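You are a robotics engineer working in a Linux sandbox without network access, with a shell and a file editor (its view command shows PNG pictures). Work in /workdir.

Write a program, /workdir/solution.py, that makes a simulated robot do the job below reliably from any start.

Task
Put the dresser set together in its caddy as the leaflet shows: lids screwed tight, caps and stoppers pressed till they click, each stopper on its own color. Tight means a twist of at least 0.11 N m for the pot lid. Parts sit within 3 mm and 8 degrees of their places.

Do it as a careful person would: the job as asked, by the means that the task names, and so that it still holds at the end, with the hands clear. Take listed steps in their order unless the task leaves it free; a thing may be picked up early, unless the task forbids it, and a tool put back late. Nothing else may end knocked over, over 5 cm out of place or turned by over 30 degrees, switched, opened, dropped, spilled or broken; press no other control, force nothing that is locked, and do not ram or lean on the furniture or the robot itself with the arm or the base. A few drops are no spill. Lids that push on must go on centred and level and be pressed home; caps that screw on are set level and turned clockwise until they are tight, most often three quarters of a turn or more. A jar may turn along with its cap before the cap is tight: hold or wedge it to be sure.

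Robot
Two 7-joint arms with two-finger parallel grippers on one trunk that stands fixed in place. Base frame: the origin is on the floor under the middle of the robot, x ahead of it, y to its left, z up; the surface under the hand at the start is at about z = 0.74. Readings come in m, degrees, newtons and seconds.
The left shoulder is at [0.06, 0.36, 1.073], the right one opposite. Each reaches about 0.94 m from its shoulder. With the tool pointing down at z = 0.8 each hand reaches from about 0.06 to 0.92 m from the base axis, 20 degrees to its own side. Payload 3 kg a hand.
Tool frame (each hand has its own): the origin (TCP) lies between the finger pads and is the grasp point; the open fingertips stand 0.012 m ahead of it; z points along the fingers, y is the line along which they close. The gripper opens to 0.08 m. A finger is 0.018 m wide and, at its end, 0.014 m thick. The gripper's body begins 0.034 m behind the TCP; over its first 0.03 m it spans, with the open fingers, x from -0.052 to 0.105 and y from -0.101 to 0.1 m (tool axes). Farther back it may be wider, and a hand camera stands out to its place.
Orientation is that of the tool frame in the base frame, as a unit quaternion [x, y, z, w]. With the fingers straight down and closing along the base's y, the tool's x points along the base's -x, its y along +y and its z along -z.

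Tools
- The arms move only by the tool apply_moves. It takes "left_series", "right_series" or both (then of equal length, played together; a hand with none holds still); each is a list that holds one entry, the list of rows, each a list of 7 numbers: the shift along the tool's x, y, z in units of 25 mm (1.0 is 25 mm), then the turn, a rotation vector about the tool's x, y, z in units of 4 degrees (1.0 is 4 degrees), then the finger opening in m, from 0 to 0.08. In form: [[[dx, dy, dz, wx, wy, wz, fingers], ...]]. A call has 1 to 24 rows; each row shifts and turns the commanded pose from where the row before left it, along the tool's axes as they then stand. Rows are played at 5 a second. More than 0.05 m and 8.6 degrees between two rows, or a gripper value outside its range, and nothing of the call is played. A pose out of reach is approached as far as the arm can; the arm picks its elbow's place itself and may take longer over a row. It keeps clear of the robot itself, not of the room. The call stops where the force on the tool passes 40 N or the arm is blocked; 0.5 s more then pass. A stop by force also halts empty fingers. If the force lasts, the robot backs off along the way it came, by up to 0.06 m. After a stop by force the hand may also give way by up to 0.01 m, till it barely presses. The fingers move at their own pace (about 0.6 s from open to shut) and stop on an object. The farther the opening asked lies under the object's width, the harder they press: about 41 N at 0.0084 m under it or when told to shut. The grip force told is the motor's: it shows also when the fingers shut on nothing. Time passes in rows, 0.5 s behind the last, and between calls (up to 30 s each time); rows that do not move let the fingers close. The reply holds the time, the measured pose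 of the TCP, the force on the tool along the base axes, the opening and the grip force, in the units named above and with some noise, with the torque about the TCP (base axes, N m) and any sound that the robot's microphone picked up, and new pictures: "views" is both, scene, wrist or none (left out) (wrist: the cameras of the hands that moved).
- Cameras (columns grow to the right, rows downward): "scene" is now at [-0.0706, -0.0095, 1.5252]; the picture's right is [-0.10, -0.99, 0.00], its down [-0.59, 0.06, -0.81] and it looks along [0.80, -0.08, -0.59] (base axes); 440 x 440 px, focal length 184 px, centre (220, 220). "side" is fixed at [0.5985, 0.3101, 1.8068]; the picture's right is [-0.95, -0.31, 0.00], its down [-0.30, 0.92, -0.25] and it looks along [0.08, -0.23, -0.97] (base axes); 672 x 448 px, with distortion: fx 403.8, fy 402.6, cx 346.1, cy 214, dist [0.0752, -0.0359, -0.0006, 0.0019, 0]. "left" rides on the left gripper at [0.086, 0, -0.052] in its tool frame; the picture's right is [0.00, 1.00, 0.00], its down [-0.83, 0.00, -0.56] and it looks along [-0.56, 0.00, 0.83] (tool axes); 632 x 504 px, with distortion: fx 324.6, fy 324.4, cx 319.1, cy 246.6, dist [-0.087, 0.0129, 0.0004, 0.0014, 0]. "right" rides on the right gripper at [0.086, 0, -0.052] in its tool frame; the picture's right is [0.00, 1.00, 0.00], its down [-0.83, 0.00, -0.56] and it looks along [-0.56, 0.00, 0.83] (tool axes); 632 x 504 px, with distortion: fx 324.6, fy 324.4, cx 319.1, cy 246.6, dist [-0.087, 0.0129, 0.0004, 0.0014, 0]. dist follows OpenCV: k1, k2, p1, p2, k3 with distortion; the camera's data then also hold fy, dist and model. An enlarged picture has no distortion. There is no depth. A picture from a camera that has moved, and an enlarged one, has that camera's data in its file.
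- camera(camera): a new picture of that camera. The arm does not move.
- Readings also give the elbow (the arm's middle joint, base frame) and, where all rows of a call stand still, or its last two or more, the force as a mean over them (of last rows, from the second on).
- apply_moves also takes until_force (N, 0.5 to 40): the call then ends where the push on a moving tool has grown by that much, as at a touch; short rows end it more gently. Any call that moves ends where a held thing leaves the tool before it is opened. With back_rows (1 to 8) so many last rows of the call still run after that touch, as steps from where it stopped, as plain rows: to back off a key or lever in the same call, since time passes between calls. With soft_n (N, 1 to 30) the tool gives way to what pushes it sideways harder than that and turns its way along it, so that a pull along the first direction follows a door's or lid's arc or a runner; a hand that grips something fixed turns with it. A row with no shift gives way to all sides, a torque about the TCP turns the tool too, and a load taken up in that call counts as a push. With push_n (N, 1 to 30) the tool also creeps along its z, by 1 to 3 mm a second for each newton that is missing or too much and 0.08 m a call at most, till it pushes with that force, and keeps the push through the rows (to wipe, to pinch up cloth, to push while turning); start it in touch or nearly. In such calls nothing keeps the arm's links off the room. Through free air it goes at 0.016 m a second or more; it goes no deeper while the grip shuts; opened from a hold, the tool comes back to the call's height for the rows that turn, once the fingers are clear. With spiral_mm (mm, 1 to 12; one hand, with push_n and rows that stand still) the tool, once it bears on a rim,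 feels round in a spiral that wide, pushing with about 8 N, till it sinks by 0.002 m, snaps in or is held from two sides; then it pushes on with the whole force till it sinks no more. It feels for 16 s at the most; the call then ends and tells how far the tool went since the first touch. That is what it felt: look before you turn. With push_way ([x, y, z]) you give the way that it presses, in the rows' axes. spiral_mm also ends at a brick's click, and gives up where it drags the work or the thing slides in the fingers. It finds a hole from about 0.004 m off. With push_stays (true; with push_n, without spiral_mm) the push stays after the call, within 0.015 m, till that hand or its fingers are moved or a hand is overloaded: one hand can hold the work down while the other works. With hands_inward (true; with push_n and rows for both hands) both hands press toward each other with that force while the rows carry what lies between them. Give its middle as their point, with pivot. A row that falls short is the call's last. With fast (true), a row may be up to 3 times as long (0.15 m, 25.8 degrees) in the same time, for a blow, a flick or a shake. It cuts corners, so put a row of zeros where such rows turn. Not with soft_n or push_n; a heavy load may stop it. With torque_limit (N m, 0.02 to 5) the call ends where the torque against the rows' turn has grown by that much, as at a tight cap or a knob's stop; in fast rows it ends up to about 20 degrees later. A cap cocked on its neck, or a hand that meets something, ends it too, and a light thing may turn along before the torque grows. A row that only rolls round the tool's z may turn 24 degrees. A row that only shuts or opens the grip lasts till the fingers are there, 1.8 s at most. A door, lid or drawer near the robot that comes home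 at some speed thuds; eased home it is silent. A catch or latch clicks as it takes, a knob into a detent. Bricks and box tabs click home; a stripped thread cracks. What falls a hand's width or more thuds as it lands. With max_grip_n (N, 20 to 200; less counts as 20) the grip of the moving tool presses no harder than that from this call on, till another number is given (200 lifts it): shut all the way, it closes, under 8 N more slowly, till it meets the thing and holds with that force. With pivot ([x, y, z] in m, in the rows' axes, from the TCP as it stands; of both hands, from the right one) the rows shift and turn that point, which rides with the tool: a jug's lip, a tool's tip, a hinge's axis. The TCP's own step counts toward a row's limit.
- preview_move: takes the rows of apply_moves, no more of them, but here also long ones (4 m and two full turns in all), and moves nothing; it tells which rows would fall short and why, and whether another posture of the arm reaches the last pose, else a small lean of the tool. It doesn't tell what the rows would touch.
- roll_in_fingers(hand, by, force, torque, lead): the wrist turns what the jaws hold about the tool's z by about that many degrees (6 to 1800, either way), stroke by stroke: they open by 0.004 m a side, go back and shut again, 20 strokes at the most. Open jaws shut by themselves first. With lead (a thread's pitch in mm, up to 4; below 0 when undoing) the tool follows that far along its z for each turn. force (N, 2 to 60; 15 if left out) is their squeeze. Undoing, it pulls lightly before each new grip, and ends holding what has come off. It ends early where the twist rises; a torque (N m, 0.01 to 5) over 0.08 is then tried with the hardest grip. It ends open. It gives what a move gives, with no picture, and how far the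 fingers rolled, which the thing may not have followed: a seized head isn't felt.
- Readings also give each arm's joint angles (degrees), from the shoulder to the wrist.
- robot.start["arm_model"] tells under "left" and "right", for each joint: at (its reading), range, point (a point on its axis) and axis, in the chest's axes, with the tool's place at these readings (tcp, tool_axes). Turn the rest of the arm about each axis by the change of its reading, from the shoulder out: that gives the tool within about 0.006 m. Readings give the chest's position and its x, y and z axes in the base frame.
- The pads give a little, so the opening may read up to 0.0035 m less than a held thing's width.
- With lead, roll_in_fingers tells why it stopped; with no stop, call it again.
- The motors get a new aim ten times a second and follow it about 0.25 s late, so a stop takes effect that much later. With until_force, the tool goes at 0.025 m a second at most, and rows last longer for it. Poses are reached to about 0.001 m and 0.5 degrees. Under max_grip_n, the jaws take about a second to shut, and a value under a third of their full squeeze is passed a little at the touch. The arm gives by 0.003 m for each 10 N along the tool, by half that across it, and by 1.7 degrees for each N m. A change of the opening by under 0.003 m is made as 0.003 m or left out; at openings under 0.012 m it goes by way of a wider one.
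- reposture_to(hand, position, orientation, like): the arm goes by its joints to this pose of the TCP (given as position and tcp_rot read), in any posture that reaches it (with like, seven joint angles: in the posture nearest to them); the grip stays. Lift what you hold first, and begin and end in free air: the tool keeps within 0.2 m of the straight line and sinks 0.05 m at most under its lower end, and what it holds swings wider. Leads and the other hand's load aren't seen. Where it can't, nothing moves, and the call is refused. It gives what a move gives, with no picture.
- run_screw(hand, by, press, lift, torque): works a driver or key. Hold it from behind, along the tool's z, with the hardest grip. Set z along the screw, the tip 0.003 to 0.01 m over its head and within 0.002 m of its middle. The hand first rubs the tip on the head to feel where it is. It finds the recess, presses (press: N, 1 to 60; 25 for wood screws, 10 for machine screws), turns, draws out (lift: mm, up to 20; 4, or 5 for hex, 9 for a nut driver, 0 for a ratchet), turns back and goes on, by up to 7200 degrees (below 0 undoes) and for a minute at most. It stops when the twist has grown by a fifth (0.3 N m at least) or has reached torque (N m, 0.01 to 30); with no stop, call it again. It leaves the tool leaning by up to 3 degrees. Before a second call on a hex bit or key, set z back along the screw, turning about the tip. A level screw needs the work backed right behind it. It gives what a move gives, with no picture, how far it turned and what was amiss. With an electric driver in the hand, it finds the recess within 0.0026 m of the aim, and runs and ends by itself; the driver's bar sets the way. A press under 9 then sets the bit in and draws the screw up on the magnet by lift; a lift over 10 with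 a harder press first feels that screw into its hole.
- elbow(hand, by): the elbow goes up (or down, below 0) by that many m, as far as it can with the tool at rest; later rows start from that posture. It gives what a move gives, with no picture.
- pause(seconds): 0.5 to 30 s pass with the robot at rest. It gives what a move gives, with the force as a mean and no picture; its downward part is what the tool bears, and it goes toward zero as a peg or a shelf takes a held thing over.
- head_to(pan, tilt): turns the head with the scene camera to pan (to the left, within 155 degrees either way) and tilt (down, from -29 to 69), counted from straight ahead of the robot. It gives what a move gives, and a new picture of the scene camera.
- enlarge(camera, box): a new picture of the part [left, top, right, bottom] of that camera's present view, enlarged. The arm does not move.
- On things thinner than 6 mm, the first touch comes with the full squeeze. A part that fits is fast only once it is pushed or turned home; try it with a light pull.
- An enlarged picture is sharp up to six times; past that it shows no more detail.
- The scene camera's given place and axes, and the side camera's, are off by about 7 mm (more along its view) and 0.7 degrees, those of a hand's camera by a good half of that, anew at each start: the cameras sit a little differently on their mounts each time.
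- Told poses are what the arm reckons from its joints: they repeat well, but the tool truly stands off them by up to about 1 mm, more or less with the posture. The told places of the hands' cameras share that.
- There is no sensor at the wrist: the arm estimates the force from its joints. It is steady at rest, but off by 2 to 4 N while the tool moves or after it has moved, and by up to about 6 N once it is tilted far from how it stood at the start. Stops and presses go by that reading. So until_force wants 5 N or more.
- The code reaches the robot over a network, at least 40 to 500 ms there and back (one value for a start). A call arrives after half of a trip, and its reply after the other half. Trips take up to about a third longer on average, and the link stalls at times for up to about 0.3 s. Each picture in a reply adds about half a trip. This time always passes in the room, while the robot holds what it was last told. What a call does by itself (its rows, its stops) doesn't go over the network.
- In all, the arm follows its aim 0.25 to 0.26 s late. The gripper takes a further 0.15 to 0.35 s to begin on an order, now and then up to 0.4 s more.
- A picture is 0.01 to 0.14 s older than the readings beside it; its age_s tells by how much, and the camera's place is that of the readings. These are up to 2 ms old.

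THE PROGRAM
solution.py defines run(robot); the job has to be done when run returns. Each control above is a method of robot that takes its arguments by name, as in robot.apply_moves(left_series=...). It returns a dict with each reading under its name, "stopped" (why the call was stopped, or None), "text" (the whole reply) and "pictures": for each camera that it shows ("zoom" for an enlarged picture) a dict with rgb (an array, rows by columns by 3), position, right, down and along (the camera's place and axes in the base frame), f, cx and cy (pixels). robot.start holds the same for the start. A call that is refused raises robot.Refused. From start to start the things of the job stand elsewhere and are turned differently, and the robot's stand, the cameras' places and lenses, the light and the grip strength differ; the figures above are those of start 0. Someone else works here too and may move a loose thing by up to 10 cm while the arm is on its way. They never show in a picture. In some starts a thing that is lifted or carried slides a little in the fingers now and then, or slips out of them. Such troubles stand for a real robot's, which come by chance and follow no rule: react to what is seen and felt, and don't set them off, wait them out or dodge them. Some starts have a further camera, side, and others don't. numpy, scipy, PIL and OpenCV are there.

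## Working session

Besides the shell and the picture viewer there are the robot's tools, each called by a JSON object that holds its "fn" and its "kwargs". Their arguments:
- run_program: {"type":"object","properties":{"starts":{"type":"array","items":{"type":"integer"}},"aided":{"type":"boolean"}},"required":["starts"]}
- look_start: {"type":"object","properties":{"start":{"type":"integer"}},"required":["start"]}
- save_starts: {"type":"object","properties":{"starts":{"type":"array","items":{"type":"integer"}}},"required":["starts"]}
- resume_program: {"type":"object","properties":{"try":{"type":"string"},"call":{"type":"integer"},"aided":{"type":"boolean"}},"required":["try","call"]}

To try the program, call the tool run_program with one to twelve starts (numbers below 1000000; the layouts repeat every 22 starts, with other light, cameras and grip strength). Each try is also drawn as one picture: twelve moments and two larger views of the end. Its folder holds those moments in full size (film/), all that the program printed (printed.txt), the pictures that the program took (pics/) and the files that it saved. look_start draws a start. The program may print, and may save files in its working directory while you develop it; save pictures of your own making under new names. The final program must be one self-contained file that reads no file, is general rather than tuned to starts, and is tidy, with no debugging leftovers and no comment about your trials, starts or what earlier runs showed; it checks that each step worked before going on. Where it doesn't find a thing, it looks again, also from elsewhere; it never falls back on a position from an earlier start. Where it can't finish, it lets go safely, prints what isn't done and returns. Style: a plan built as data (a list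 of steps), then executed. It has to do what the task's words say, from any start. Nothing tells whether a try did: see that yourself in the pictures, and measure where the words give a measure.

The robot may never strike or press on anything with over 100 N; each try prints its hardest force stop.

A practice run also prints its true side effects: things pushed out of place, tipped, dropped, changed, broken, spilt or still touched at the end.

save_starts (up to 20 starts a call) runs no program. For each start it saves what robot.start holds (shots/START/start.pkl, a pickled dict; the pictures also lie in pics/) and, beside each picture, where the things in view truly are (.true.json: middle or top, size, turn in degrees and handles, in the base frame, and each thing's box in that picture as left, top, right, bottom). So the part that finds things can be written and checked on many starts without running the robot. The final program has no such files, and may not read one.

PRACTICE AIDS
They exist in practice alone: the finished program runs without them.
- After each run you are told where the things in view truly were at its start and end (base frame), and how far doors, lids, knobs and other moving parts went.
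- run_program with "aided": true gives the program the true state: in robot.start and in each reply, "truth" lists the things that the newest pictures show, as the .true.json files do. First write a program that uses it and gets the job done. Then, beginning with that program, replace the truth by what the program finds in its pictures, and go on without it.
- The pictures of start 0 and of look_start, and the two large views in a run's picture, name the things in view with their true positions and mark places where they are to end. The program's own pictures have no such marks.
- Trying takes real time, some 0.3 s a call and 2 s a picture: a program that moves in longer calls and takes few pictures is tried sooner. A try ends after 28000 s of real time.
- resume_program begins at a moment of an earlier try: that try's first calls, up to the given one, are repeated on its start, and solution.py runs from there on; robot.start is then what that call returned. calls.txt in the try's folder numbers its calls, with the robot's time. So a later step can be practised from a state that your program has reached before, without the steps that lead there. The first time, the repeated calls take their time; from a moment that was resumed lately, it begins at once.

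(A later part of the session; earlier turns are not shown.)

View /workdir/runs/010_start6/film.png

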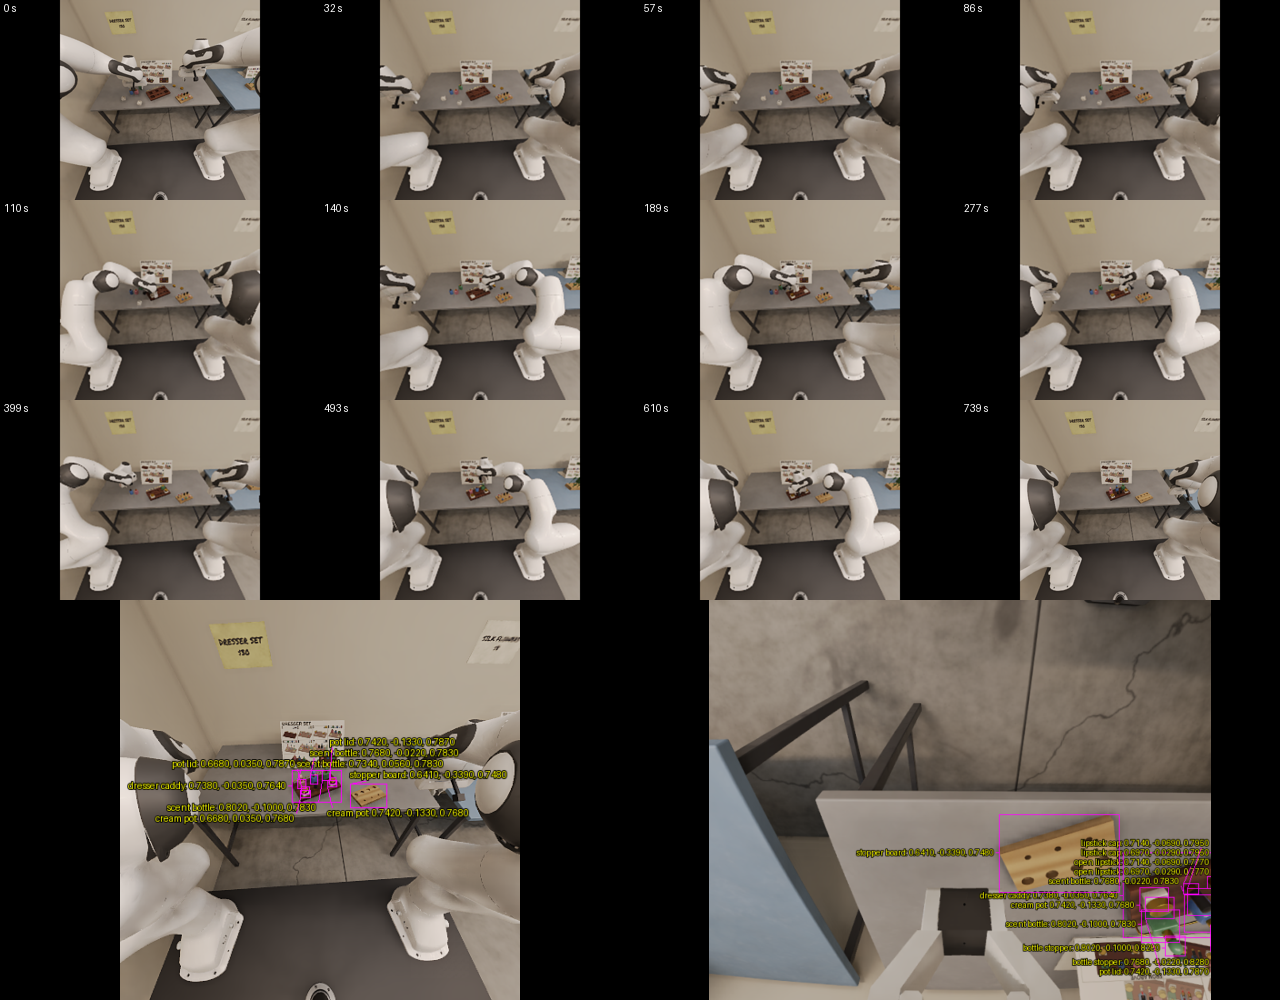

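```bash
cd /workdir; cat runs/010_start6/printed.txt; grep -E "=====|MISHAP|HEIGHT|LOWERED|STOCK|SLID|newkey|heard|rolled|END" runs/010_start6/log.txt | cut -c1-230
```

```text
    newkey right joints allow a turn about the tool's z of [110.0, -240.0]
    newkey left_mean force [0.04, 1.21, 1.45]
    newkey right_mean force [-0.19, 1.21, -0.43]
  STOCK v13 1.9s ['board(640.6,-340.1,740.0|-66.7,0.0)', 'left lid(869.6,-260.5,740.0|0.0,0.0)', 'right lid(812.2,-352.9,740.0|0.0,0.0)', 'green bottle(839.7,188.8,740.0|53.7,0.0)'] missing ['left pot', 'right pot', 'pink bottle',
  STOCK v14 1.7s ['left pot(665.5,374.0,740.0|13.1,0.0)', 'pink bottle(754.9,232.0,740.0|-20.8,0.0)', 'blue bottle(758.2,296.4,740.0|0.0,0.0)'] missing ['right pot']
  STOCK v15 0.4s [] missing ['right pot']
  STOCK v16 0.4s [] missing ['right pot']
  STOCK v17 0.6s ['right pot(584.5,182.7,740.0|-13.5,0.0)'] missing []
===== set left pot [26] t=88.9
  LOWERED left pot d=[ 0.39  0.37 -0.01] F=[0.3 2.1 4.4] NO TOUCH
  HEIGHT left pot (-91.8,-35.6,7.9|90.0,0.0) seen 0.83 edges 0.92 paint 0.34
===== set right pot [42] t=118.9
  LOWERED right pot d=[ 0.65 -0.01  0.22] F=[0.7 0.9 4.9] NO TOUCH
  HEIGHT right pot (92.2,-35.3,7.5|-0.1,0.0) seen 0.83 edges 0.85 paint 0.68
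===== set left lid [60] t=153.2
    newkey stopped in row 7 (right hand) the force on the tool changed by as much as was asked; the commanded pose now li
  LOWERED left lid d=[-0.41  0.54  0.75] F=[0.5 0.2 0.6] touch
  HEIGHT left lid (-0.2,0.7,34.9|-45.0,0.0) seen 1.00 edges 0.97 paint 0.75
===== screw left lid [77] t=180.6
    newkey fingers rolled 519.0
    newkey strokes 5
    [84] t=234.8 left (665.4,33.7,793.7|1.6,179.7) F[ 0.1  1.6 -1.1] T[-2.5 -1.   0.1]e-1 g63.6/0.1 j7 -128.9 ['fingers rolled: 519.0', 'strokes: 5', 'stopped: the twist at the wrist rose to the torque asked for']
    [85] t=247.0 left (665.6,34.1,793.7|-5.7,179.8) F[-1.2  0.3 -0.7] T[-0.8 -1.1  0.2]e-1 g63.0/0.1 j7 -135.7 ['fingers rolled: 2.0', 'strokes: 2', 'stopped: the twist at the wrist rose to the torque asked for']
  HEIGHT left lid (-0.9,0.2,30.3|0.0,0.0) seen 0.80 edges 1.00 paint 0.63
===== set right lid [87] t=249.2
  LOWERED right lid d=[ 0.44 -0.28  2.75] F=[0.  1.1 0.4] touch
  HEIGHT right lid (0.1,-0.3,34.6|90.0,0.0) seen 1.00 edges 0.92 paint 0.81
===== screw right lid [102] t=279.0
    [108] t=335.0 right (742.2,-133.0,793.3|-88.2,179.3) F[0.8 1.9 0.2] T[-0.8  1.7  1.3]e-1 g64.6/0.1 j7 -62.4 ['fingers rolled: 536.0', 'strokes: 6', 'stopped: the twist at the wrist rose to the torque asked for']
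    [109] t=347.4 right (742.1,-132.7,794.1|-97.4,179.2) F[-0.1  0.  -0.6] T[ 0.7 -1.1  1. ]e-1 g62.9/0.0 j7 -54.2 ['fingers rolled: 2.0', 'strokes: 2', 'stopped: the twist at the wrist rose to the torque asked for']
  HEIGHT right lid (-0.4,-0.8,30.1|0.0,0.0) seen 0.84 edges 0.98 paint 0.80
===== set green bottle [111] t=349.5
    newkey stopped in row 12 (left hand) the force on the tool changed by as much as was asked; the commanded pose now li
  LOWERED green bottle d=[-0.22 -0.64  0.23] F=[-0.4  1.  -0.2] touch
  HEIGHT green bottle (85.3,32.6,8.4|179.9,0.0) seen 0.68 edges 0.85 paint 0.37
===== set blue bottle [134] t=394.2
  LOWERED blue bottle d=[-0.25 -0.32  0.35] F=[ 1.  -0.1  0. ] touch
  HEIGHT blue bottle (-0.0,32.7,8.3|30.0,0.0) seen 0.76 edges 0.94 paint 0.36
===== set pink bottle [149] t=421.8
  MISHAP [152] v65 the pink bottle isn't where it was
===== set pink bottle [153] t=429.3
  STOCK v66 0.3s ['pink bottle(795.0,160.9,740.0|-15.3,0.0)'] missing []
  LOWERED pink bottle d=[-0.02 -0.16  0.31] F=[1.2 1.1 0.6] touch
  HEIGHT pink bottle (-84.7,33.0,8.6|0.2,0.0) seen 0.83 edges 0.95 paint 0.11
===== set green stopper [169] t=455.8
    newkey stopped in row 9 (right hand) the force on the tool changed by as much as was asked; the commanded pose now li
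  LOWERED green stopper d=[ 0.22 -0.19  0.12] F=[0.2 1.1 1.4] touch
  HEIGHT green stopper (-0.7,-0.2,63.1|-120.0,0.0) seen 0.97 edges 0.90 paint 0.83
===== press green stopper [187] t=488.8
    newkey stopped in row 6 (right hand) the force on the tool changed by as much as was asked; the commanded pose now li
    newkey heard snap
    [193] t=499.4 right (803.2,-99.1,860.2|-66.7,179.6) F[-1.4  0.2 14.4] T[-0.8  0.3  0.5]e-1 g0.0/19.3 j7 -86.0 ['heard: snap']
  HEIGHT green stopper (-0.5,0.0,61.2|-0.0,0.0) seen 0.91 edges 0.90 paint 0.84
===== set blue stopper [195] t=501.6
  LOWERED blue stopper d=[ 0.82  0.49 -0.32] F=[-1.2  0.2  5.6] NO TOUCH
  HEIGHT blue stopper (-0.5,0.7,60.5|-30.0,0.0) seen 0.69 edges 0.91 paint 0.90
===== press blue stopper [208] t=525.1
    newkey stopped in row 8 (right hand) the force on the tool changed by as much as was asked; the commanded pose now li
    [214] t=535.9 right (769.2,-20.8,860.4|-96.8,179.4) F[-2.2 -1.  14.7] T[1.7 0.7 1.4]e-1 g0.0/18.9 j7 -51.8 ['heard: snap']
  HEIGHT blue stopper (0.1,-0.2,60.3|-0.0,0.0) seen 0.73 edges 0.88 paint 0.91
===== set pink stopper [216] t=538.0
  LOWERED pink stopper d=[-0.2   0.05 -0.8 ] F=[-1.   0.7  3.8] NO TOUCH
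  HEIGHT pink stopper (-0.1,0.2,61.9|90.0,0.0) seen 0.95 edges 0.97 paint 0.49
===== press pink stopper [229] t=562.4
    newkey stopped in row 8 (left hand) the force on the tool changed by as much as was asked; the commanded pose now li
    [236] t=581.1 left (734.8,56.0,859.8|114.7,179.7) F[-0.2  1.8 14. ] T[-0.8  1.   1.3]e-1 g0.0/19.3 j7 -21.5 ['heard: snap']
  HEIGHT pink stopper (-0.4,-0.1,61.0|0.0,0.0) seen 0.92 edges 0.78 paint 0.81
===== set left lipstick [238] t=583.3
  LOWERED left lipstick d=[0.16 0.04 0.9 ] F=[ 1.1 -0.6  5.5] NO TOUCH
  HEIGHT left lipstick (-21.9,-36.4,8.1|30.0,0.0) seen 0.74 edges 0.82 paint 0.27
===== set right lipstick [252] t=611.8
    newkey stopped in row 12 (right hand) the force on the tool changed by as much as was asked; the commanded pose now li
  LOWERED right lipstick d=[0.28 0.22 0.9 ] F=[0.  0.2 1. ] touch
  HEIGHT right lipstick (22.2,-36.6,8.2|15.0,0.0) seen 0.75 edges 0.90 paint 0.28
===== set left cap [265] t=641.2
    newkey stopped in row 19 (right hand) the force on the tool changed by as much as was asked; the commanded pose now li
  LOWERED left cap d=[0.05 0.45 0.91] F=[ 0.7 -0.3  1.3] touch
  HEIGHT left cap (0.8,1.0,30.0|0.0,0.0) seen 0.85 edges 0.80 paint 0.93
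===== press left cap [282] t=671.5
    [289] t=684.7 right (698.6,-26.8,826.2|173.0,179.6) F[-2.6 -0.3 18.8] T[-0.6  2.4  0.8]e-1 g0.0/19.4 j7 44.0 ['heard: snap']
  HEIGHT left cap (0.7,1.0,28.2|0.0,0.0) seen 0.82 edges 0.80 paint 0.85
===== set right cap [291] t=686.9
  LOWERED right cap d=[0.65 0.54 0.75] F=[ 0.1 -1.2  4.2] NO TOUCH
  HEIGHT right cap (-0.2,0.4,30.9|105.0,0.0) seen 1.00 edges 0.74 paint 0.89
===== press right cap [312] t=719.9
    [319] t=733.0 right (715.5,-67.6,826.3|-97.1,179.6) F[-2.6 -2.  20.4] T[-0.1  1.5  1.4]e-1 g0.0/17.7 j7 -43.0 ['heard: snap']
  HEIGHT right cap (-0.2,0.5,29.3|-0.0,0.0) seen 0.83 edges 0.79 paint 0.84
END 322 calls 130 views t 739.2
```

```bash
cd /workdir && awk '/===== set green stopper/,/===== set blue stopper/' runs/010_start6/log.txt | cut -c1-190; awk '/===== set right cap/,/END/' runs/010_start6/log.txt | grep -v "^    view" | cut -c1-190
```

```text
===== set green stopper [169] t=455.8
  ROUTE green stopper right cost 2.4 h 30 w 21.6 pick (613.0,-352.0,775.0|-111.7,166.0) place (802.0,-99.3,839.6|-51.3,166.0) last True 0.6s
    [170] t=462.1 left (400.3,504.2,1003.9|180.0,179.8) F[ 0.9  0.6 -1.4] T[-1.4 -0.6 -1.8]e-1 g46.0/0.0 j7 -41.2 []
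    [171] t=465.3 right (613.0,-351.6,874.5|-111.8,166.0) F[0.  0.5 1.1] T[0.7 0.4 1.7]e-1 g29.9/0.0 j7 -47.8 []
    view 73 right call 171 t=465.3 tool (613.0,-351.6,874.5|-111.8,166.0)
      follow board d=[0.42 0.72 0.14] -> (641.0,-339.4,740.1|-66.7,0.0) seen 0.85 edges 0.99 paint 0.85
      follow green stopper d=[-0.27 -0.07  0.  ] -> (613.2,-351.3,745.1|-66.7,0.0) seen 0.84 edges 0.96 paint 0.82
    [172] t=467.1 right (613.8,-351.0,806.0|-111.4,165.9) F[0.8 0.9 0.7] T[1.  1.3 1.2]e-1 g29.9/0.1 j7 -43.9 []
    [173] t=467.9 right (613.8,-350.9,806.0|-111.4,166.0) F[0.7 0.7 0.5] T[0.3 0.6 1.4]e-1 g29.9/0.0 j7 -43.8 []
    view 74 right call 173 t=467.9 tool (613.8,-350.9,806.0|-111.4,166.0)
      follow board d=[0.2  0.07 0.17] -> (641.2,-339.3,740.3|-66.7,0.0) seen 0.76 edges 0.99 paint 0.75
      follow green stopper d=[ 0.01 -0.1   0.  ] -> (613.4,-351.4,745.3|-66.7,0.0) seen 0.74 edges 0.90 paint 0.82
    [174] t=470.1 right (613.0,-351.7,775.6|-111.4,166.0) F[0.  1.  0.3] T[0.7 0.3 1.5]e-1 g29.9/0.0 j7 -42.2 []
    [175] t=471.3 right (613.2,-351.9,775.4|-112.0,166.0) F[0.2 0.4 0.3] T[0.9 0.9 2.7]e-1 g20.6/24.9 j7 -41.9 []
    [176] t=472.5 right (612.7,-351.8,794.9|-112.0,166.0) F[-0.1 -0.5 -0.7] T[1.9 0.9 1. ]e-1 g20.6/24.9 j7 -42.9 []
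    [177] t=476.1 right (800.9,-98.6,874.3|-51.5,166.1) F[ 0.4 -0.5  0.8] T[2.  0.8 1.2]e-1 g20.6/25.1 j7 -91.5 []
    view 75 right call 177 t=476.1 tool (800.9,-98.6,874.3|-51.5,166.0)
      held d=[ 0.31  0.07 -0.14] rot=[-0.08 -0.15 -0.02] -> (800.7,-98.3,844.4|-6.1,0.2) seen 0.73 edges 0.96 paint 0.63 
      follow caddy d=[1.02 1.1  0.5 ] -> (738.5,-33.7,740.1|-66.8,0.0) seen 0.30 edges 0.86 paint 0.53
      follow green bottle d=[-0.78 -0.48  0.  ] -> (801.6,-99.3,748.1|112.9,0.0) seen 0.75 edges 0.95 paint 0.36
    [178] t=477.9 right (802.3,-99.7,854.2|-52.1,166.1) F[-0.6  0.5  1.8] T[ 1.6 -0.1  1.3]e-1 g20.6/25.2 j7 -90.8 []
    [179] t=478.7 right (802.6,-99.9,854.2|-52.1,166.1) F[-0.3  0.5  1.7] T[0.9 0.2 1.1]e-1 g20.6/24.8 j7 -90.8 []
    view 76 right call 179 t=478.7 tool (802.6,-99.9,854.2|-52.1,166.0)
      held d=[-0.1   0.02  0.09] rot=[0.06 0.28 0.02] -> (802.4,-99.6,824.2|-6.7,0.1) seen 0.73 edges 0.92 paint 0.65 
      follow caddy d=[ 0.15 -0.38 -0.12] -> (738.7,-34.1,739.9|-66.8,0.0) seen 0.28 edges 0.81 paint 0.58
      follow green bottle d=[0.06 0.03 0.  ] -> (801.8,-99.6,747.9|113.0,0.0) seen 0.62 edges 0.88 paint 0.36
    [180] t=479.8 right (802.6,-99.7,854.1|-52.6,166.1) F[-0.3  0.6  1.6] T[ 2.2 -0.9  1.5]e-1 g20.6/24.9 j7 -90.4 []
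    [181] t=480.6 right (802.6,-99.8,854.1|-52.6,166.1) F[-0.2  0.6  1.6] T[ 2.2 -0.8  1.5]e-1 g20.6/25.4 j7 -90.4 []
    view 77 right call 181 t=480.6 tool (802.6,-99.8,854.1|-52.6,166.0)
      held d=[ 0.01 -0.01 -0.  ] rot=[0.08 0.01 0.02] -> (802.5,-99.5,824.1|-7.2,0.1) seen 0.73 edges 0.94 paint 0.68 
      follow caddy d=[ 0.03  0.08 -0.03] -> (738.7,-34.0,739.9|-66.8,0.0) seen 0.23 edges 0.89 paint 0.54
      follow green bottle d=[-0.03 -0.    0.  ] -> (801.8,-99.6,747.9|113.1,0.0) seen 0.62 edges 0.90 paint 0.40
    [182] t=481.7 right (801.7,-99.9,854.2|-52.6,166.1) F[-0.1  0.7  1.4] T[ 2.4 -1.5  1.3]e-1 g20.6/24.5 j7 -90.2 []
    [183] t=482.4 right (801.6,-99.8,854.0|-52.6,166.1) F[-0.2  0.8  1.5] T[ 2.5 -1.6  1.2]e-1 g20.6/25.2 j7 -90.2 []
    view 78 right call 183 t=482.4 tool (801.6,-99.8,854.0|-52.6,166.0)
      held d=[-0.    0.02  0.01] rot=[0.   0.06 0.  ] -> (801.5,-99.5,824.0|-7.2,0.2) seen 0.73 edges 0.95 paint 0.66 
      follow caddy d=[ 0.02  0.01 -0.02] -> (738.8,-34.0,739.9|-66.8,0.0) seen 0.24 edges 0.89 paint 0.60
      follow green bottle d=[ 0.01 -0.02  0.  ] -> (801.8,-99.6,747.9|113.0,0.0) seen 0.63 edges 0.93 paint 0.37
    newkey stopped in row 9 (right hand) the force on the tool changed by as much as was asked; the commanded pose now li
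    [184] t=485.5 right (802.2,-100.1,840.0|-52.1,166.1) F[0.2 1.1 1.4] T[0.4 0.7 1.8]e-1 g20.6/24.7 j7 -90.5 ['stopped in row 9 (right hand): UF']
  LOWERED green stopper d=[ 0.22 -0.19  0.12] F=[0.2 1.1 1.4] touch
    [185] t=486.6 right (801.8,-100.2,840.2|-52.1,166.1) F[0.5 1.1 0.4] T[1.6 1.1 2.3]e-1 g28.7/0.1 j7 -90.4 []
    [186] t=488.0 right (801.9,-100.6,894.1|-52.1,166.1) F[ 2.   0.1 -0.3] T[0.4 2.4 1.1]e-1 g28.7/0.1 j7 -91.9 []
    [187] t=488.8 right (802.0,-100.5,894.1|-52.1,166.1) F[ 1.9  0.  -0.3] T[0.4 2.3 1.1]e-1 g28.7/0.1 j7 -91.8 []
    view 79 right call 187 t=488.8 tool (802.0,-100.5,894.1|-52.1,166.0)
      follow caddy d=[-0.3  -0.24 -0.41] -> (738.5,-34.2,739.5|-66.8,0.0) seen 0.35 edges 0.71 paint 0.60
      follow green bottle d=[0.34 0.32 0.  ] -> (801.9,-99.5,747.5|112.7,0.0) seen 0.50 edges 0.93 paint 0.44
  HEIGHT green stopper (-0.7,-0.2,63.1|-120.0,0.0) seen 0.97 edges 0.90 paint 0.83
===== press green stopper [187] t=488.8
    [188] t=490.7 right (802.2,-99.3,900.9|-67.2,179.5) F[0.8 0.  0. ] T[0.6 0.7 1.1]e-1 g0.0/19.0 j7 -86.0 []
    view 80 right call 188 t=490.7 tool (802.2,-99.3,900.9|-67.2,179.6)
      follow caddy d=[-0.05 -0.06  0.04] -> (738.4,-34.3,739.5|-66.7,0.0) seen 0.41 edges 0.93 paint 0.72
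      follow green bottle d=[0.12 0.05 0.  ] -> (802.0,-99.5,747.5|113.1,0.0) seen 0.66 edges 0.93 paint 0.53
      follow green stopper d=[ 0.03 -0.32 -0.  ] -> (802.0,-99.8,809.5|-6.9,0.0) seen 0.92 edges 0.80 paint 0.87
    [189] t=492.2 right (801.6,-100.1,869.7|-67.2,179.8) F[0.5 0.3 0.7] T[-0.5  1.   0.7]e-1 g0.0/19.3 j7 -85.4 []
    [190] t=493.0 right (801.7,-100.0,870.0|-67.2,179.8) F[0.6 0.3 0.9] T[-0.4  1.1  0.6]e-1 g0.0/19.5 j7 -85.4 []
    view 81 right call 190 t=493.0 tool (801.7,-100.0,870.0|-67.1,179.7)
      follow caddy d=[-0.25  0.08 -0.  ] -> (738.1,-34.2,739.5|-66.7,0.0) seen 0.35 edges 0.97 paint 0.78
      follow green bottle d=[-0.1   0.05  0.  ] -> (801.7,-99.3,747.5|113.4,0.0) seen 0.71 edges 0.99 paint 0.50
      follow green stopper d=[ 0.22 -0.13 -0.  ] -> (801.9,-99.7,809.5|-6.6,0.0) seen 0.80 edges 0.86 paint 0.79
    newkey stopped in row 6 (right hand) the force on the tool changed by as much as was asked; the commanded pose now li
    [191] t=495.0 right (801.8,-99.8,861.8|-66.7,179.7) F[0.8 0.5 1.8] T[0.9 0.4 2. ]e-1 g0.0/20.0 j7 -86.2 ['stopped in row 6 (right hand): UF']
    [192] t=497.2 right (803.3,-99.8,861.1|-66.7,179.7) F[-0.2  0.7  9.3] T[-0.3  0.4  0.5]e-1 g0.0/19.9 j7 -86.1 []
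    newkey heard snap
    [193] t=499.4 right (803.2,-99.1,860.2|-66.7,179.6) F[-1.4  0.2 14.4] T[-0.8  0.3  0.5]e-1 g0.0/19.3 j7 -86.0 ['heard: snap']
    [194] t=500.8 right (801.9,-99.8,904.8|-66.7,179.7) F[ 0.7  1.2 -1. ] T[-0.4  0.8  0.8]e-1 g0.0/19.6 j7 -86.5 []
    [195] t=501.6 right (802.1,-99.6,905.0|-66.7,179.7) F[ 0.7  1.2 -0.8] T[-0.8  0.4  0.7]e-1 g0.0/19.6 j7 -86.5 []
    view 82 right call 195 t=501.6 tool (802.1,-99.6,905.0|-66.7,179.9)
      follow caddy d=[-0.01  0.06  0.23] -> (738.1,-34.2,739.8|-66.7,0.0) seen 0.41 edges 0.90 paint 0.69
      follow green bottle d=[0.47 0.07 0.  ] -> (802.1,-99.2,747.8|113.0,0.0) seen 0.61 edges 0.93 paint 0.57
  HEIGHT green stopper (-0.5,0.0,61.2|-0.0,0.0) seen 0.91 edges 0.90 paint 0.84
===== set blue stopper [195] t=501.6
===== set right cap [291] t=686.9
  ROUTE right cap right cost 1.1 h 29 w 20.9 pick (694.7,-387.8,772.9|158.3,180.0) place (714.0,-68.8,807.0|-81.7,180.0) last True 0.3s
    [292] t=690.0 right (694.2,-388.3,875.6|158.4,179.9) F[ 0.6 -0.3  0.2] T[2.5 1.1 2.4]e-1 g29.0/0.1 j7 25.2 []
      follow board d=[-0.09  0.21  0.3 ] -> (641.0,-338.8,740.2|-66.7,0.0) seen 0.66 edges 0.98 paint 0.87
      follow right cap d=[ 0.18 -0.09  0.  ] -> (694.8,-387.7,744.2|-66.7,0.0) seen 0.66 edges 0.80 paint 0.81
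    [293] t=691.7 right (694.6,-387.2,804.0|158.0,179.9) F[0.3 1.1 0.9] T[0.4 0.2 0.7]e-1 g29.0/0.1 j7 26.9 []
    [294] t=692.5 right (694.4,-387.3,803.8|158.0,179.9) F[0.4 1.  0.4] T[-0.3  0.3  0.8]e-1 g29.0/0.0 j7 26.9 []
      follow board d=[ 0.21 -0.04 -0.14] -> (641.2,-338.9,740.1|-66.7,0.0) seen 0.48 edges 1.00 paint 0.94
      follow right cap d=[ 0.29 -0.13  0.  ] -> (695.3,-387.9,744.1|-66.7,0.0) seen 0.67 edges 0.91 paint 0.82
    [295] t=694.7 right (695.8,-388.2,772.2|158.5,179.8) F[0.3 0.4 1.7] T[ 0.1 -0.7  2.2]e-1 g29.0/0.1 j7 26.8 []
    [296] t=695.9 right (695.7,-388.1,772.2|158.5,179.8) F[0.1 0.5 1.7] T[ 0.1 -0.9  2.2]e-1 g20.3/24.9 j7 26.8 []
    [297] t=697.1 right (695.4,-387.8,793.0|158.5,179.8) F[ 1.  -0.4 -0.7] T[2.1 1.  2. ]e-1 g20.3/24.9 j7 26.4 []
    [298] t=701.7 right (715.6,-68.9,859.6|-81.8,179.8) F[1.6 0.  0.3] T[ 0.4  1.1 -1.2]e-1 g20.3/24.7 j7 -57.2 []
      held d=[ 1.3   0.18 -0.93] rot=[-0.07  0.14  0.  ] -> (715.7,-70.6,832.4|53.0,0.1) seen 0.58 edges 0.96 paint 0.99 
      follow caddy d=[ 0.36 -0.27 -0.09] -> (738.8,-34.7,739.9|-66.7,0.0) seen 0.29 edges 0.78 paint 0.97
      follow right lipstick d=[-0.21 -0.45  0.  ] -> (714.2,-69.5,747.9|-51.7,0.0) seen 0.74 edges 0.85 paint 0.20
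    [299] t=703.5 right (713.8,-67.2,838.6|-81.4,179.8) F[-0.3  0.2  0.5] T[-0.5  0.4  2.3]e-1 g20.3/24.9 j7 -57.0 []
    [300] t=704.3 right (713.9,-67.1,838.8|-81.4,179.9) F[-0.4  0.3  0.5] T[-0.6  0.2  2.3]e-1 g20.3/24.7 j7 -57.1 []
      held d=[ 0.31 -0.01 -0.28] rot=[-0.02 -0.36 -0.  ] -> (714.0,-69.0,811.9|53.3,0.4) seen 0.70 edges 0.95 paint 0.99 
      follow caddy d=[-0.11  0.08  0.16] -> (738.7,-34.6,740.1|-66.8,0.0) seen 0.25 edges 0.90 paint 0.98
      follow right lipstick d=[ 0.03 -0.08  0.  ] -> (714.1,-69.5,748.1|-51.8,0.0) seen 0.63 edges 0.88 paint 0.18
    [301] t=705.4 right (713.5,-67.9,838.8|-81.2,179.2) F[-0.6  0.6  0.2] T[-1.  -1.7  0.9]e-1 g20.3/25.0 j7 -56.6 []
    [302] t=706.2 right (713.5,-68.0,838.7|-81.4,179.3) F[-0.6  0.5  0. ] T[-0.9 -1.6  0.9]e-1 g20.3/24.6 j7 -56.6 []
      held d=[-0.07 -0.01  0.04] rot=[ 0.    0.04 -0.  ] -> (713.8,-70.1,811.8|53.4,0.4) seen 0.70 edges 0.97 paint 0.99 
      follow caddy d=[-0.24  0.01 -0.06] -> (738.5,-34.6,740.0|-66.8,0.0) seen 0.26 edges 0.85 paint 0.99
      follow right lipstick d=[ 0.04 -0.01  0.  ] -> (713.9,-69.5,748.0|-51.8,0.0) seen 0.62 edges 0.85 paint 0.20
    [303] t=707.2 right (714.1,-67.0,839.0|-81.4,179.9) F[-0.7  0.1 -0.6] T[ 2.6 -2.4  1.3]e-1 g20.3/25.2 j7 -57.1 []
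    [304] t=708.0 right (714.2,-67.1,839.0|-81.4,179.9) F[-0.4  0.  -0.7] T[ 2.6 -2.1  1.4]e-1 g20.3/24.9 j7 -57.1 []
      held d=[ 0.03  0.   -0.01] rot=[0.02 0.03 0.  ] -> (714.3,-69.0,812.1|53.3,0.3) seen 0.70 edges 0.97 paint 0.99 
      follow caddy d=[0.14 0.14 0.15] -> (738.6,-34.4,740.1|-66.8,0.0) seen 0.22 edges 0.89 paint 0.99
      follow right lipstick d=[ 0.01 -0.01  0.  ] -> (714.1,-69.4,748.1|-51.8,0.0) seen 0.63 edges 0.90 paint 0.18
    [305] t=709.0 right (714.2,-67.1,839.0|-81.4,179.9) F[-0.5  0.  -0.7] T[ 2.7 -2.2  1.4]e-1 g20.3/24.8 j7 -57.1 []
    [306] t=709.8 right (714.2,-67.1,839.0|-81.4,179.9) F[-0.5  0.1 -0.7] T[ 2.5 -2.3  1.4]e-1 g20.3/24.7 j7 -57.1 []
      held d=[-0.    0.    0.01] rot=[-0.01  0.   -0.  ] -> (714.3,-69.0,812.1|53.3,0.3) seen 0.70 edges 0.96 paint 0.99 
      follow caddy d=[-0.01 -0.01 -0.02] -> (738.6,-34.4,740.1|-66.8,0.0) seen 0.25 edges 0.90 paint 0.97
      follow right lipstick d=[-0.   -0.01  0.  ] -> (714.0,-69.4,748.1|-51.8,0.0) seen 0.63 edges 0.87 paint 0.17
    [307] t=710.8 right (713.8,-68.0,839.0|-81.8,179.3) F[-0.8  0.8 -0.4] T[ 0.3 -0.7  2. ]e-1 g20.3/24.7 j7 -56.2 []
    [308] t=711.6 right (713.8,-68.1,838.8|-81.9,179.3) F[-0.8  0.7 -0.5] T[ 0.4 -0.6  2. ]e-1 g20.3/24.8 j7 -56.2 []
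      held d=[ 0.01 -0.01 -0.02] rot=[-0.01 -0.06 -0.  ] -> (714.1,-70.2,811.9|52.8,0.4) seen 0.70 edges 0.97 paint 0.98 
      follow caddy d=[-0.25 -0.11 -0.18] -> (738.3,-34.6,739.9|-66.8,0.0) seen 0.26 edges 0.86 paint 0.99
      follow right lipstick d=[0.01 0.04 0.  ] -> (713.8,-69.5,747.9|-51.8,0.0) seen 0.62 edges 0.91 paint 0.19
    [309] t=716.2 right (714.2,-67.0,805.6|-81.4,179.6) F[ 0.1 -1.2  4.2] T[1.6 0.4 2.2]e-1 g20.3/25.0 j7 -56.5 []
  LOWERED right cap d=[0.65 0.54 0.75] F=[ 0.1 -1.2  4.2] NO TOUCH
    [310] t=717.7 right (713.6,-67.1,803.1|-81.4,179.6) F[-0.1 -0.5  0.8] T[2.  0.5 1.1]e-1 g28.3/0.0 j7 -56.3 []
    [311] t=719.1 right (713.5,-67.6,858.2|-81.4,179.6) F[ 0.   0.  -1.2] T[ 1.  -1.9 -0.1]e-1 g28.3/0.0 j7 -57.4 []
    [312] t=719.9 right (713.5,-67.3,858.0|-81.4,179.6) F[ 0.1  0.1 -1.3] T[ 0.9 -1.9  0. ]e-1 g28.3/0.0 j7 -57.5 []
      follow caddy d=[ 0.24 -0.02  0.28] -> (738.6,-34.6,740.2|-66.7,0.0) seen 0.26 edges 0.81 paint 0.97
      follow right lipstick unseen
  HEIGHT right cap (-0.2,0.4,30.9|105.0,0.0) seen 1.00 edges 0.74 paint 0.89
===== press right cap [312] t=719.9
    [313] t=721.6 right (714.4,-69.2,874.9|-96.6,179.7) F[0.4 0.7 0.3] T[0.1 0.3 0.9]e-1 g0.0/18.5 j7 -44.3 []
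      follow caddy d=[-0.15 -0.01 -0.17] -> (738.4,-34.6,740.1|-66.8,0.0) seen 0.42 edges 0.85 paint 0.99
      follow right lipstick unseen
      follow right cap d=[-0.08  1.04 -0.  ] -> (713.8,-68.5,778.1|53.2,0.0) seen 1.00 edges 0.87 paint 0.86
    [314] t=723.0 right (713.8,-69.0,837.4|-96.6,179.8) F[0.8 1.1 0.8] T[0.2 1.5 2.1]e-1 g0.0/18.2 j7 -43.5 []
    [315] t=723.8 right (713.8,-69.1,837.4|-96.6,179.8) F[0.8 1.  0.5] T[0.4 1.4 2.1]e-1 g0.0/18.5 j7 -43.5 []
      follow caddy d=[ 0.18  0.05 -0.25] -> (738.6,-34.5,739.8|-66.8,0.0) seen 0.34 edges 0.86 paint 0.98
      follow right lipstick unseen
      follow right cap d=[ 0.03 -0.2  -0.  ] -> (714.0,-68.6,777.8|53.2,0.0) seen 0.86 edges 0.90 paint 0.94
    [316] t=726.4 right (714.3,-67.7,827.8|-97.1,179.8) F[ 1.  -0.4  1.8] T[1.8 1.7 1.6]e-1 g0.0/18.1 j7 -42.9 ['stopped in row 8 (right hand): UF']
    [317] t=728.6 right (714.6,-67.6,827.5|-97.1,179.6) F[-0.3 -0.6 10.8] T[2.  0.8 0.8]e-1 g0.0/18.4 j7 -42.8 []
    [318] t=730.8 right (715.8,-67.7,827.1|-97.1,179.6) F[-1.7 -1.2 14.1] T[0.  1.5 1.5]e-1 g0.0/17.9 j7 -43.1 []
    [319] t=733.0 right (715.5,-67.6,826.3|-97.1,179.6) F[-2.6 -2.  20.4] T[-0.1  1.5  1.4]e-1 g0.0/17.7 j7 -43.0 ['heard: snap']
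    [320] t=734.3 right (714.1,-68.6,869.2|-97.1,179.7) F[-0.2  0.2 -1.1] T[2.3 0.2 1.2]e-1 g0.0/18.2 j7 -44.0 []
    [321] t=735.1 right (714.1,-68.6,868.9|-97.1,179.7) F[-0.1  0.2 -0.7] T[1.8 0.4 0.6]e-1 g0.0/18.3 j7 -44.0 []
      follow caddy d=[-0.11 -0.14  0.16] -> (738.5,-34.7,740.0|-66.8,0.0) seen 0.41 edges 0.86 paint 0.98
      follow right lipstick unseen
  HEIGHT right cap (-0.2,0.5,29.3|-0.0,0.0) seen 0.83 edges 0.79 paint 0.84
    [322] t=739.2 right (399.9,-503.9,1001.6|179.9,179.9) F[-0.3  0.8  0.2] T[ 0.7 -0.4  1.2]e-1 g0.0/18.1 j7 -30.2 []
END 322 calls 130 views t 739.2
```

```bash
cd /workdir && awk '/===== screw left lid/,/===== set green bottle/' runs/010_start6/log.txt | grep -E "follow caddy|rolled|=====|follow (left|right) (pot|lid)" | cut -c1-150; sed -n 80,90p runs/010_start6/calls.txt | cut -c1-200
```

```text
===== screw left lid [77] t=180.6
      follow caddy d=[ 0.35 -0.27 -0.15] -> (737.7,-34.3,740.0|-64.6,0.0) seen 0.71 edges 0.98 paint 0.87
      follow left pot unseen
      follow left lid d=[-0.43  0.76 -0.  ] -> (666.4,34.2,783.0|-20.2,0.0) seen 1.00 edges 0.85 paint 0.76
      follow caddy d=[-0.04 -0.04 -0.22] -> (737.7,-34.3,739.8|-64.7,0.0) seen 0.71 edges 0.94 paint 0.64
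      follow left pot unseen
      follow left lid d=[-0.05 -0.05 -0.  ] -> (666.4,34.1,782.8|-20.3,0.0) seen 1.00 edges 0.96 paint 0.69
    newkey fingers rolled 519.0
    [84] t=234.8 left (665.4,33.7,793.7|1.6,179.7) F[ 0.1  1.6 -1.1] T[-2.5 -1.   0.1]e-1 g63.6/0.1 j7 -128.9 ['fingers rolled: 519.0', 'strokes: 5', 
    [85] t=247.0 left (665.6,34.1,793.7|-5.7,179.8) F[-1.2  0.3 -0.7] T[-0.8 -1.1  0.2]e-1 g63.0/0.1 j7 -135.7 ['fingers rolled: 2.0', 'strokes: 2', '
      follow caddy d=[-0.52 -0.19  0.22] -> (737.2,-34.5,740.0|-65.4,0.0) seen 0.40 edges 0.94 paint 0.38
      follow left pot unseen
===== set right lid [87] t=249.2
      follow right lid d=[-0.17  1.65  0.  ] -> (812.0,-351.3,740.0|0.0,0.0) seen 1.00 edges 0.92 paint 0.87
      follow right lid d=[ 0.33 -0.25  0.  ] -> (812.3,-351.5,740.0|0.0,0.0) seen 1.00 edges 0.98 paint 0.84
      follow caddy d=[ 0.48  0.21 -0.04] -> (737.6,-34.3,740.0|-65.9,0.0) seen 0.46 edges 0.96 paint 0.86
      follow right pot d=[0.92 0.24 0.  ] -> (743.3,-132.8,748.0|-65.9,0.0) seen 0.51 edges 0.94 paint 0.54
      follow caddy d=[0.16 0.02 0.29] -> (737.8,-34.3,740.2|-65.9,0.0) seen 0.43 edges 0.97 paint 0.81
      follow right pot d=[0.15 0.11 0.  ] -> (743.5,-132.6,748.2|-66.0,0.0) seen 0.25 edges 1.00 paint 0.65
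      follow caddy d=[-0.24  0.14 -0.05] -> (737.6,-34.2,740.2|-65.9,0.0) seen 0.67 edges 0.94 paint 0.85
      follow right pot unseen
===== screw right lid [102] t=279.0
      follow caddy d=[-0.2  -0.2  -0.29] -> (737.4,-34.4,739.9|-65.9,0.0) seen 0.77 edges 0.90 paint 0.83
      follow right pot unseen
      follow right lid d=[-0.31 -0.45 -0.  ] -> (742.8,-133.1,782.9|24.1,0.0) seen 1.00 edges 0.89 paint 0.83
      follow caddy d=[0.42 0.24 0.24] -> (737.8,-34.1,740.1|-65.9,0.0) seen 0.53 edges 0.97 paint 0.81
      follow right pot unseen
      follow right lid d=[-0.17 -0.04 -0.  ] -> (743.1,-133.0,783.1|24.0,0.0) seen 1.00 edges 0.99 paint 0.80
    [108] t=335.0 right (742.2,-133.0,793.3|-88.2,179.3) F[0.8 1.9 0.2] T[-0.8  1.7  1.3]e-1 g64.6/0.1 j7 -62.4 ['fingers rolled: 536.0', 'strokes: 6'
    [109] t=347.4 right (742.1,-132.7,794.1|-97.4,179.2) F[-0.1  0.  -0.6] T[ 0.7 -1.1  1. ]e-1 g62.9/0.0 j7 -54.2 ['fingers rolled: 2.0', 'strokes: 2
      follow caddy d=[ 0.81 -0.18 -0.22] -> (738.6,-34.3,739.9|-66.7,0.0) seen 0.73 edges 0.94 paint 0.71
      follow right pot unseen
===== set green bottle [111] t=349.5
80 190.7 s apply_moves
81 191.5 s apply_moves
82 193.4 s apply_moves
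83 195.1 s apply_moves
84 234.8 s roll_in_fingers
85 247.0 s roll_in_fingers
86 248.4 s apply_moves
87 249.2 s apply_moves
88 255.2 s apply_moves
89 256.6 s apply_moves
90 260.1 s apply_moves
```

```bash
cd /workdir && cat > solution.py <<'EOF'
import numpy as np
def run(robot):
    def show(tag,r):
        v=robot.camera(camera='side') if True else None
        tr=[(t['name'],t['centre'],t['yaw']) for t in v.get('truth',{}).get('things',[]) if t['name'] in('dresser caddy','pot lid') and abs(t['centre'][1])<0.1] if isinstance(v.get('truth'),dict) else [(t['name'],t['centre'],t['yaw']) for t in v.get('truth',[]) if t['name'] in('dresser caddy','pot lid') and abs(t['centre'][1])<0.1]
        print(tag,[l for l in r['text'].split('\n') if l.startswith(('fingers','strokes','stopped','heard','left_position','left_opening'))],tr)
    show('start',robot.pause(seconds=0.5))
    for tq in (0.09,0.12,0.15):
        show(f'undo {tq}',robot.roll_in_fingers(hand='left',by=-12,force=30,torque=tq,lead=-3))
    for tq in (0.2,0.3,0.4,0.55,0.8):
        show(f'do {tq}',robot.roll_in_fingers(hand='left',by=45,force=30,torque=tq,lead=3))
EOF
```

```text
(no output)
```

{"fn": "resume_program", "kwargs": {"try": "010_start6", "call": 85, "aided": true}}

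```text
start 6: the program ran to its end; ended at 355 s after 18 calls; force stops 0; side effects: none; picture: runs/011_start6/film.png
truly, at the start (base frame, m): dresser caddy middle [0.737, -0.034, 0.764], turned -65.0 degrees; scent bottle middle [0.755, 0.232, 0.775], turned -111.0 degrees; scent bottle middle [0.758, 0.297, 0.775], turned -94.0 degrees; scent bottle middle [0.837, 0.189, 0.775], turned -127.0 degrees; cream pot middle [0.583, 0.182, 0.76], turned -104.0 degrees; open lipstick middle [0.642, -0.267, 0.773], turned -66.0 degrees; cream pot middle [0.666, 0.375, 0.76], turned -76.0 degrees; open lipstick middle [0.659, -0.307, 0.773], turned -66.0 degrees; bottle stopper middle [0.633, -0.397, 0.765], turned -66.0 degrees; bottle stopper middle [0.593, -0.306, 0.765], turned -66.0 degrees; bottle stopper middle [0.613, -0.351, 0.765], turned -66.0 degrees; pot lid middle [0.869, -0.259, 0.748], turned -113.0 degrees; lipstick cap middle [0.677, -0.348, 0.763], turned -66.0 degrees; pot lid middle [0.812, -0.352, 0.748], turned -101.0 degrees; lipstick cap middle [0.695, -0.388, 0.763], turned -66.0 degrees; stopper board middle [0.641, -0.339, 0.748], turned -66.0 degrees
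truly, at the end (base frame, m): dresser caddy middle [0.698, -0.059, 0.764], turned -93.0 degrees; scent bottle middle [0.755, 0.232, 0.775], turned -111.0 degrees; scent bottle middle [0.758, 0.297, 0.775], turned -94.0 degrees; scent bottle middle [0.837, 0.189, 0.775], turned -127.0 degrees; cream pot middle [0.658, -0.15, 0.768], turned 177.0 degrees; open lipstick middle [0.642, -0.267, 0.773], turned -66.0 degrees; cream pot middle [0.667, 0.034, 0.768], turned -95.0 degrees; open lipstick middle [0.659, -0.307, 0.773], turned -66.0 degrees; bottle stopper middle [0.633, -0.397, 0.765], turned -66.0 degrees; bottle stopper middle [0.593, -0.306, 0.765], turned -66.0 degrees; bottle stopper middle [0.613, -0.351, 0.765], turned -66.0 degrees; pot lid middle [0.667, 0.034, 0.787], turned 17.0 degrees; lipstick cap middle [0.677, -0.348, 0.763], turned -66.0 degrees; pot lid middle [0.812, -0.352, 0.748], turned -101.0 degrees; lipstick cap middle [0.695, -0.388, 0.763], turned -66.0 degrees; dresser set leaflet middle [1.033, -0.029, 0.873], turned -92.0 degrees
start ['left_position: [0.6656, 0.0342, 0.7939]', 'left_opening: 0.063'] [('dresser caddy', [0.737, -0.035, 0.764], -66.0), ('pot lid', [0.667, 0.034, 0.787], 48.0)]
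undo 0.09 ['left_position: [0.6653, 0.0343, 0.794]', 'left_opening: 0.0641', 'fingers rolled: -1.0', 'strokes: 2', 'stopped: the twist at the wrist rose to the torque asked for'] [('dresser caddy', [0.737, -0.035, 0.764], -66.0), ('pot lid', [0.666, 0.034, 0.787], 52.0)]
undo 0.12 ['left_position: [0.6653, 0.0341, 0.794]', 'left_opening: 0.0641', 'fingers rolled: -2.0', 'strokes: 2', 'stopped: the twist at the wrist rose to the torque asked for'] [('dresser caddy', [0.737, -0.035, 0.764], -66.0), ('pot lid', [0.666, 0.034, 0.787], 61.0)]
undo 0.15 ['left_position: [0.6654, 0.0342, 0.7941]', 'left_opening: 0.0641', 'fingers rolled: -12.0', 'strokes: 1'] [('dresser caddy', [0.737, -0.035, 0.764], -66.0), ('pot lid', [0.666, 0.034, 0.787], 73.0)]
do 0.2 ['left_position: [0.6656, 0.0347, 0.7939]', 'left_opening: 0.0642', 'fingers rolled: 10.0', 'strokes: 2', 'stopped: the twist at the wrist rose to the torque asked for'] [('dresser caddy', [0.737, -0.035, 0.764], -66.0), ('pot lid', [0.666, 0.034, 0.787], 48.0)]
do 0.3 ['left_position: [0.666, 0.0347, 0.794]', 'left_opening: 0.0644', 'fingers rolled: 7.0', 'strokes: 2', 'stopped: the twist at the wrist rose to the torque asked for'] [('dresser caddy', [0.737, -0.035, 0.764], -66.0), ('pot lid', [0.666, 0.034, 0.787], 45.0)]
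do 0.4 ['left_position: [0.6663, 0.0354, 0.7938]', 'left_opening: 0.0626', 'fingers rolled: 2.0', 'strokes: 2', 'stopped: the twist at the wrist rose to the torque asked for'] [('dresser caddy', [0.733, -0.04, 0.764], -70.0), ('pot lid', [0.667, 0.034, 0.787], 45.0)]
do 0.55 ['left_position: [0.666, 0.034, 0.7939]', 'left_opening: 0.0632', 'fingers rolled: 45.0', 'strokes: 2'] [('dresser caddy', [0.698, -0.059, 0.764], -93.0), ('pot lid', [0.667, 0.034, 0.787], 18.0)]
do 0.8 ['left_position: [0.666, 0.0359, 0.7941]', 'left_opening: 0.0642', 'fingers rolled: 45.0', 'strokes: 1'] [('dresser caddy', [0.698, -0.059, 0.764], -93.0), ('pot lid', [0.667, 0.034, 0.787], 17.0)]
```

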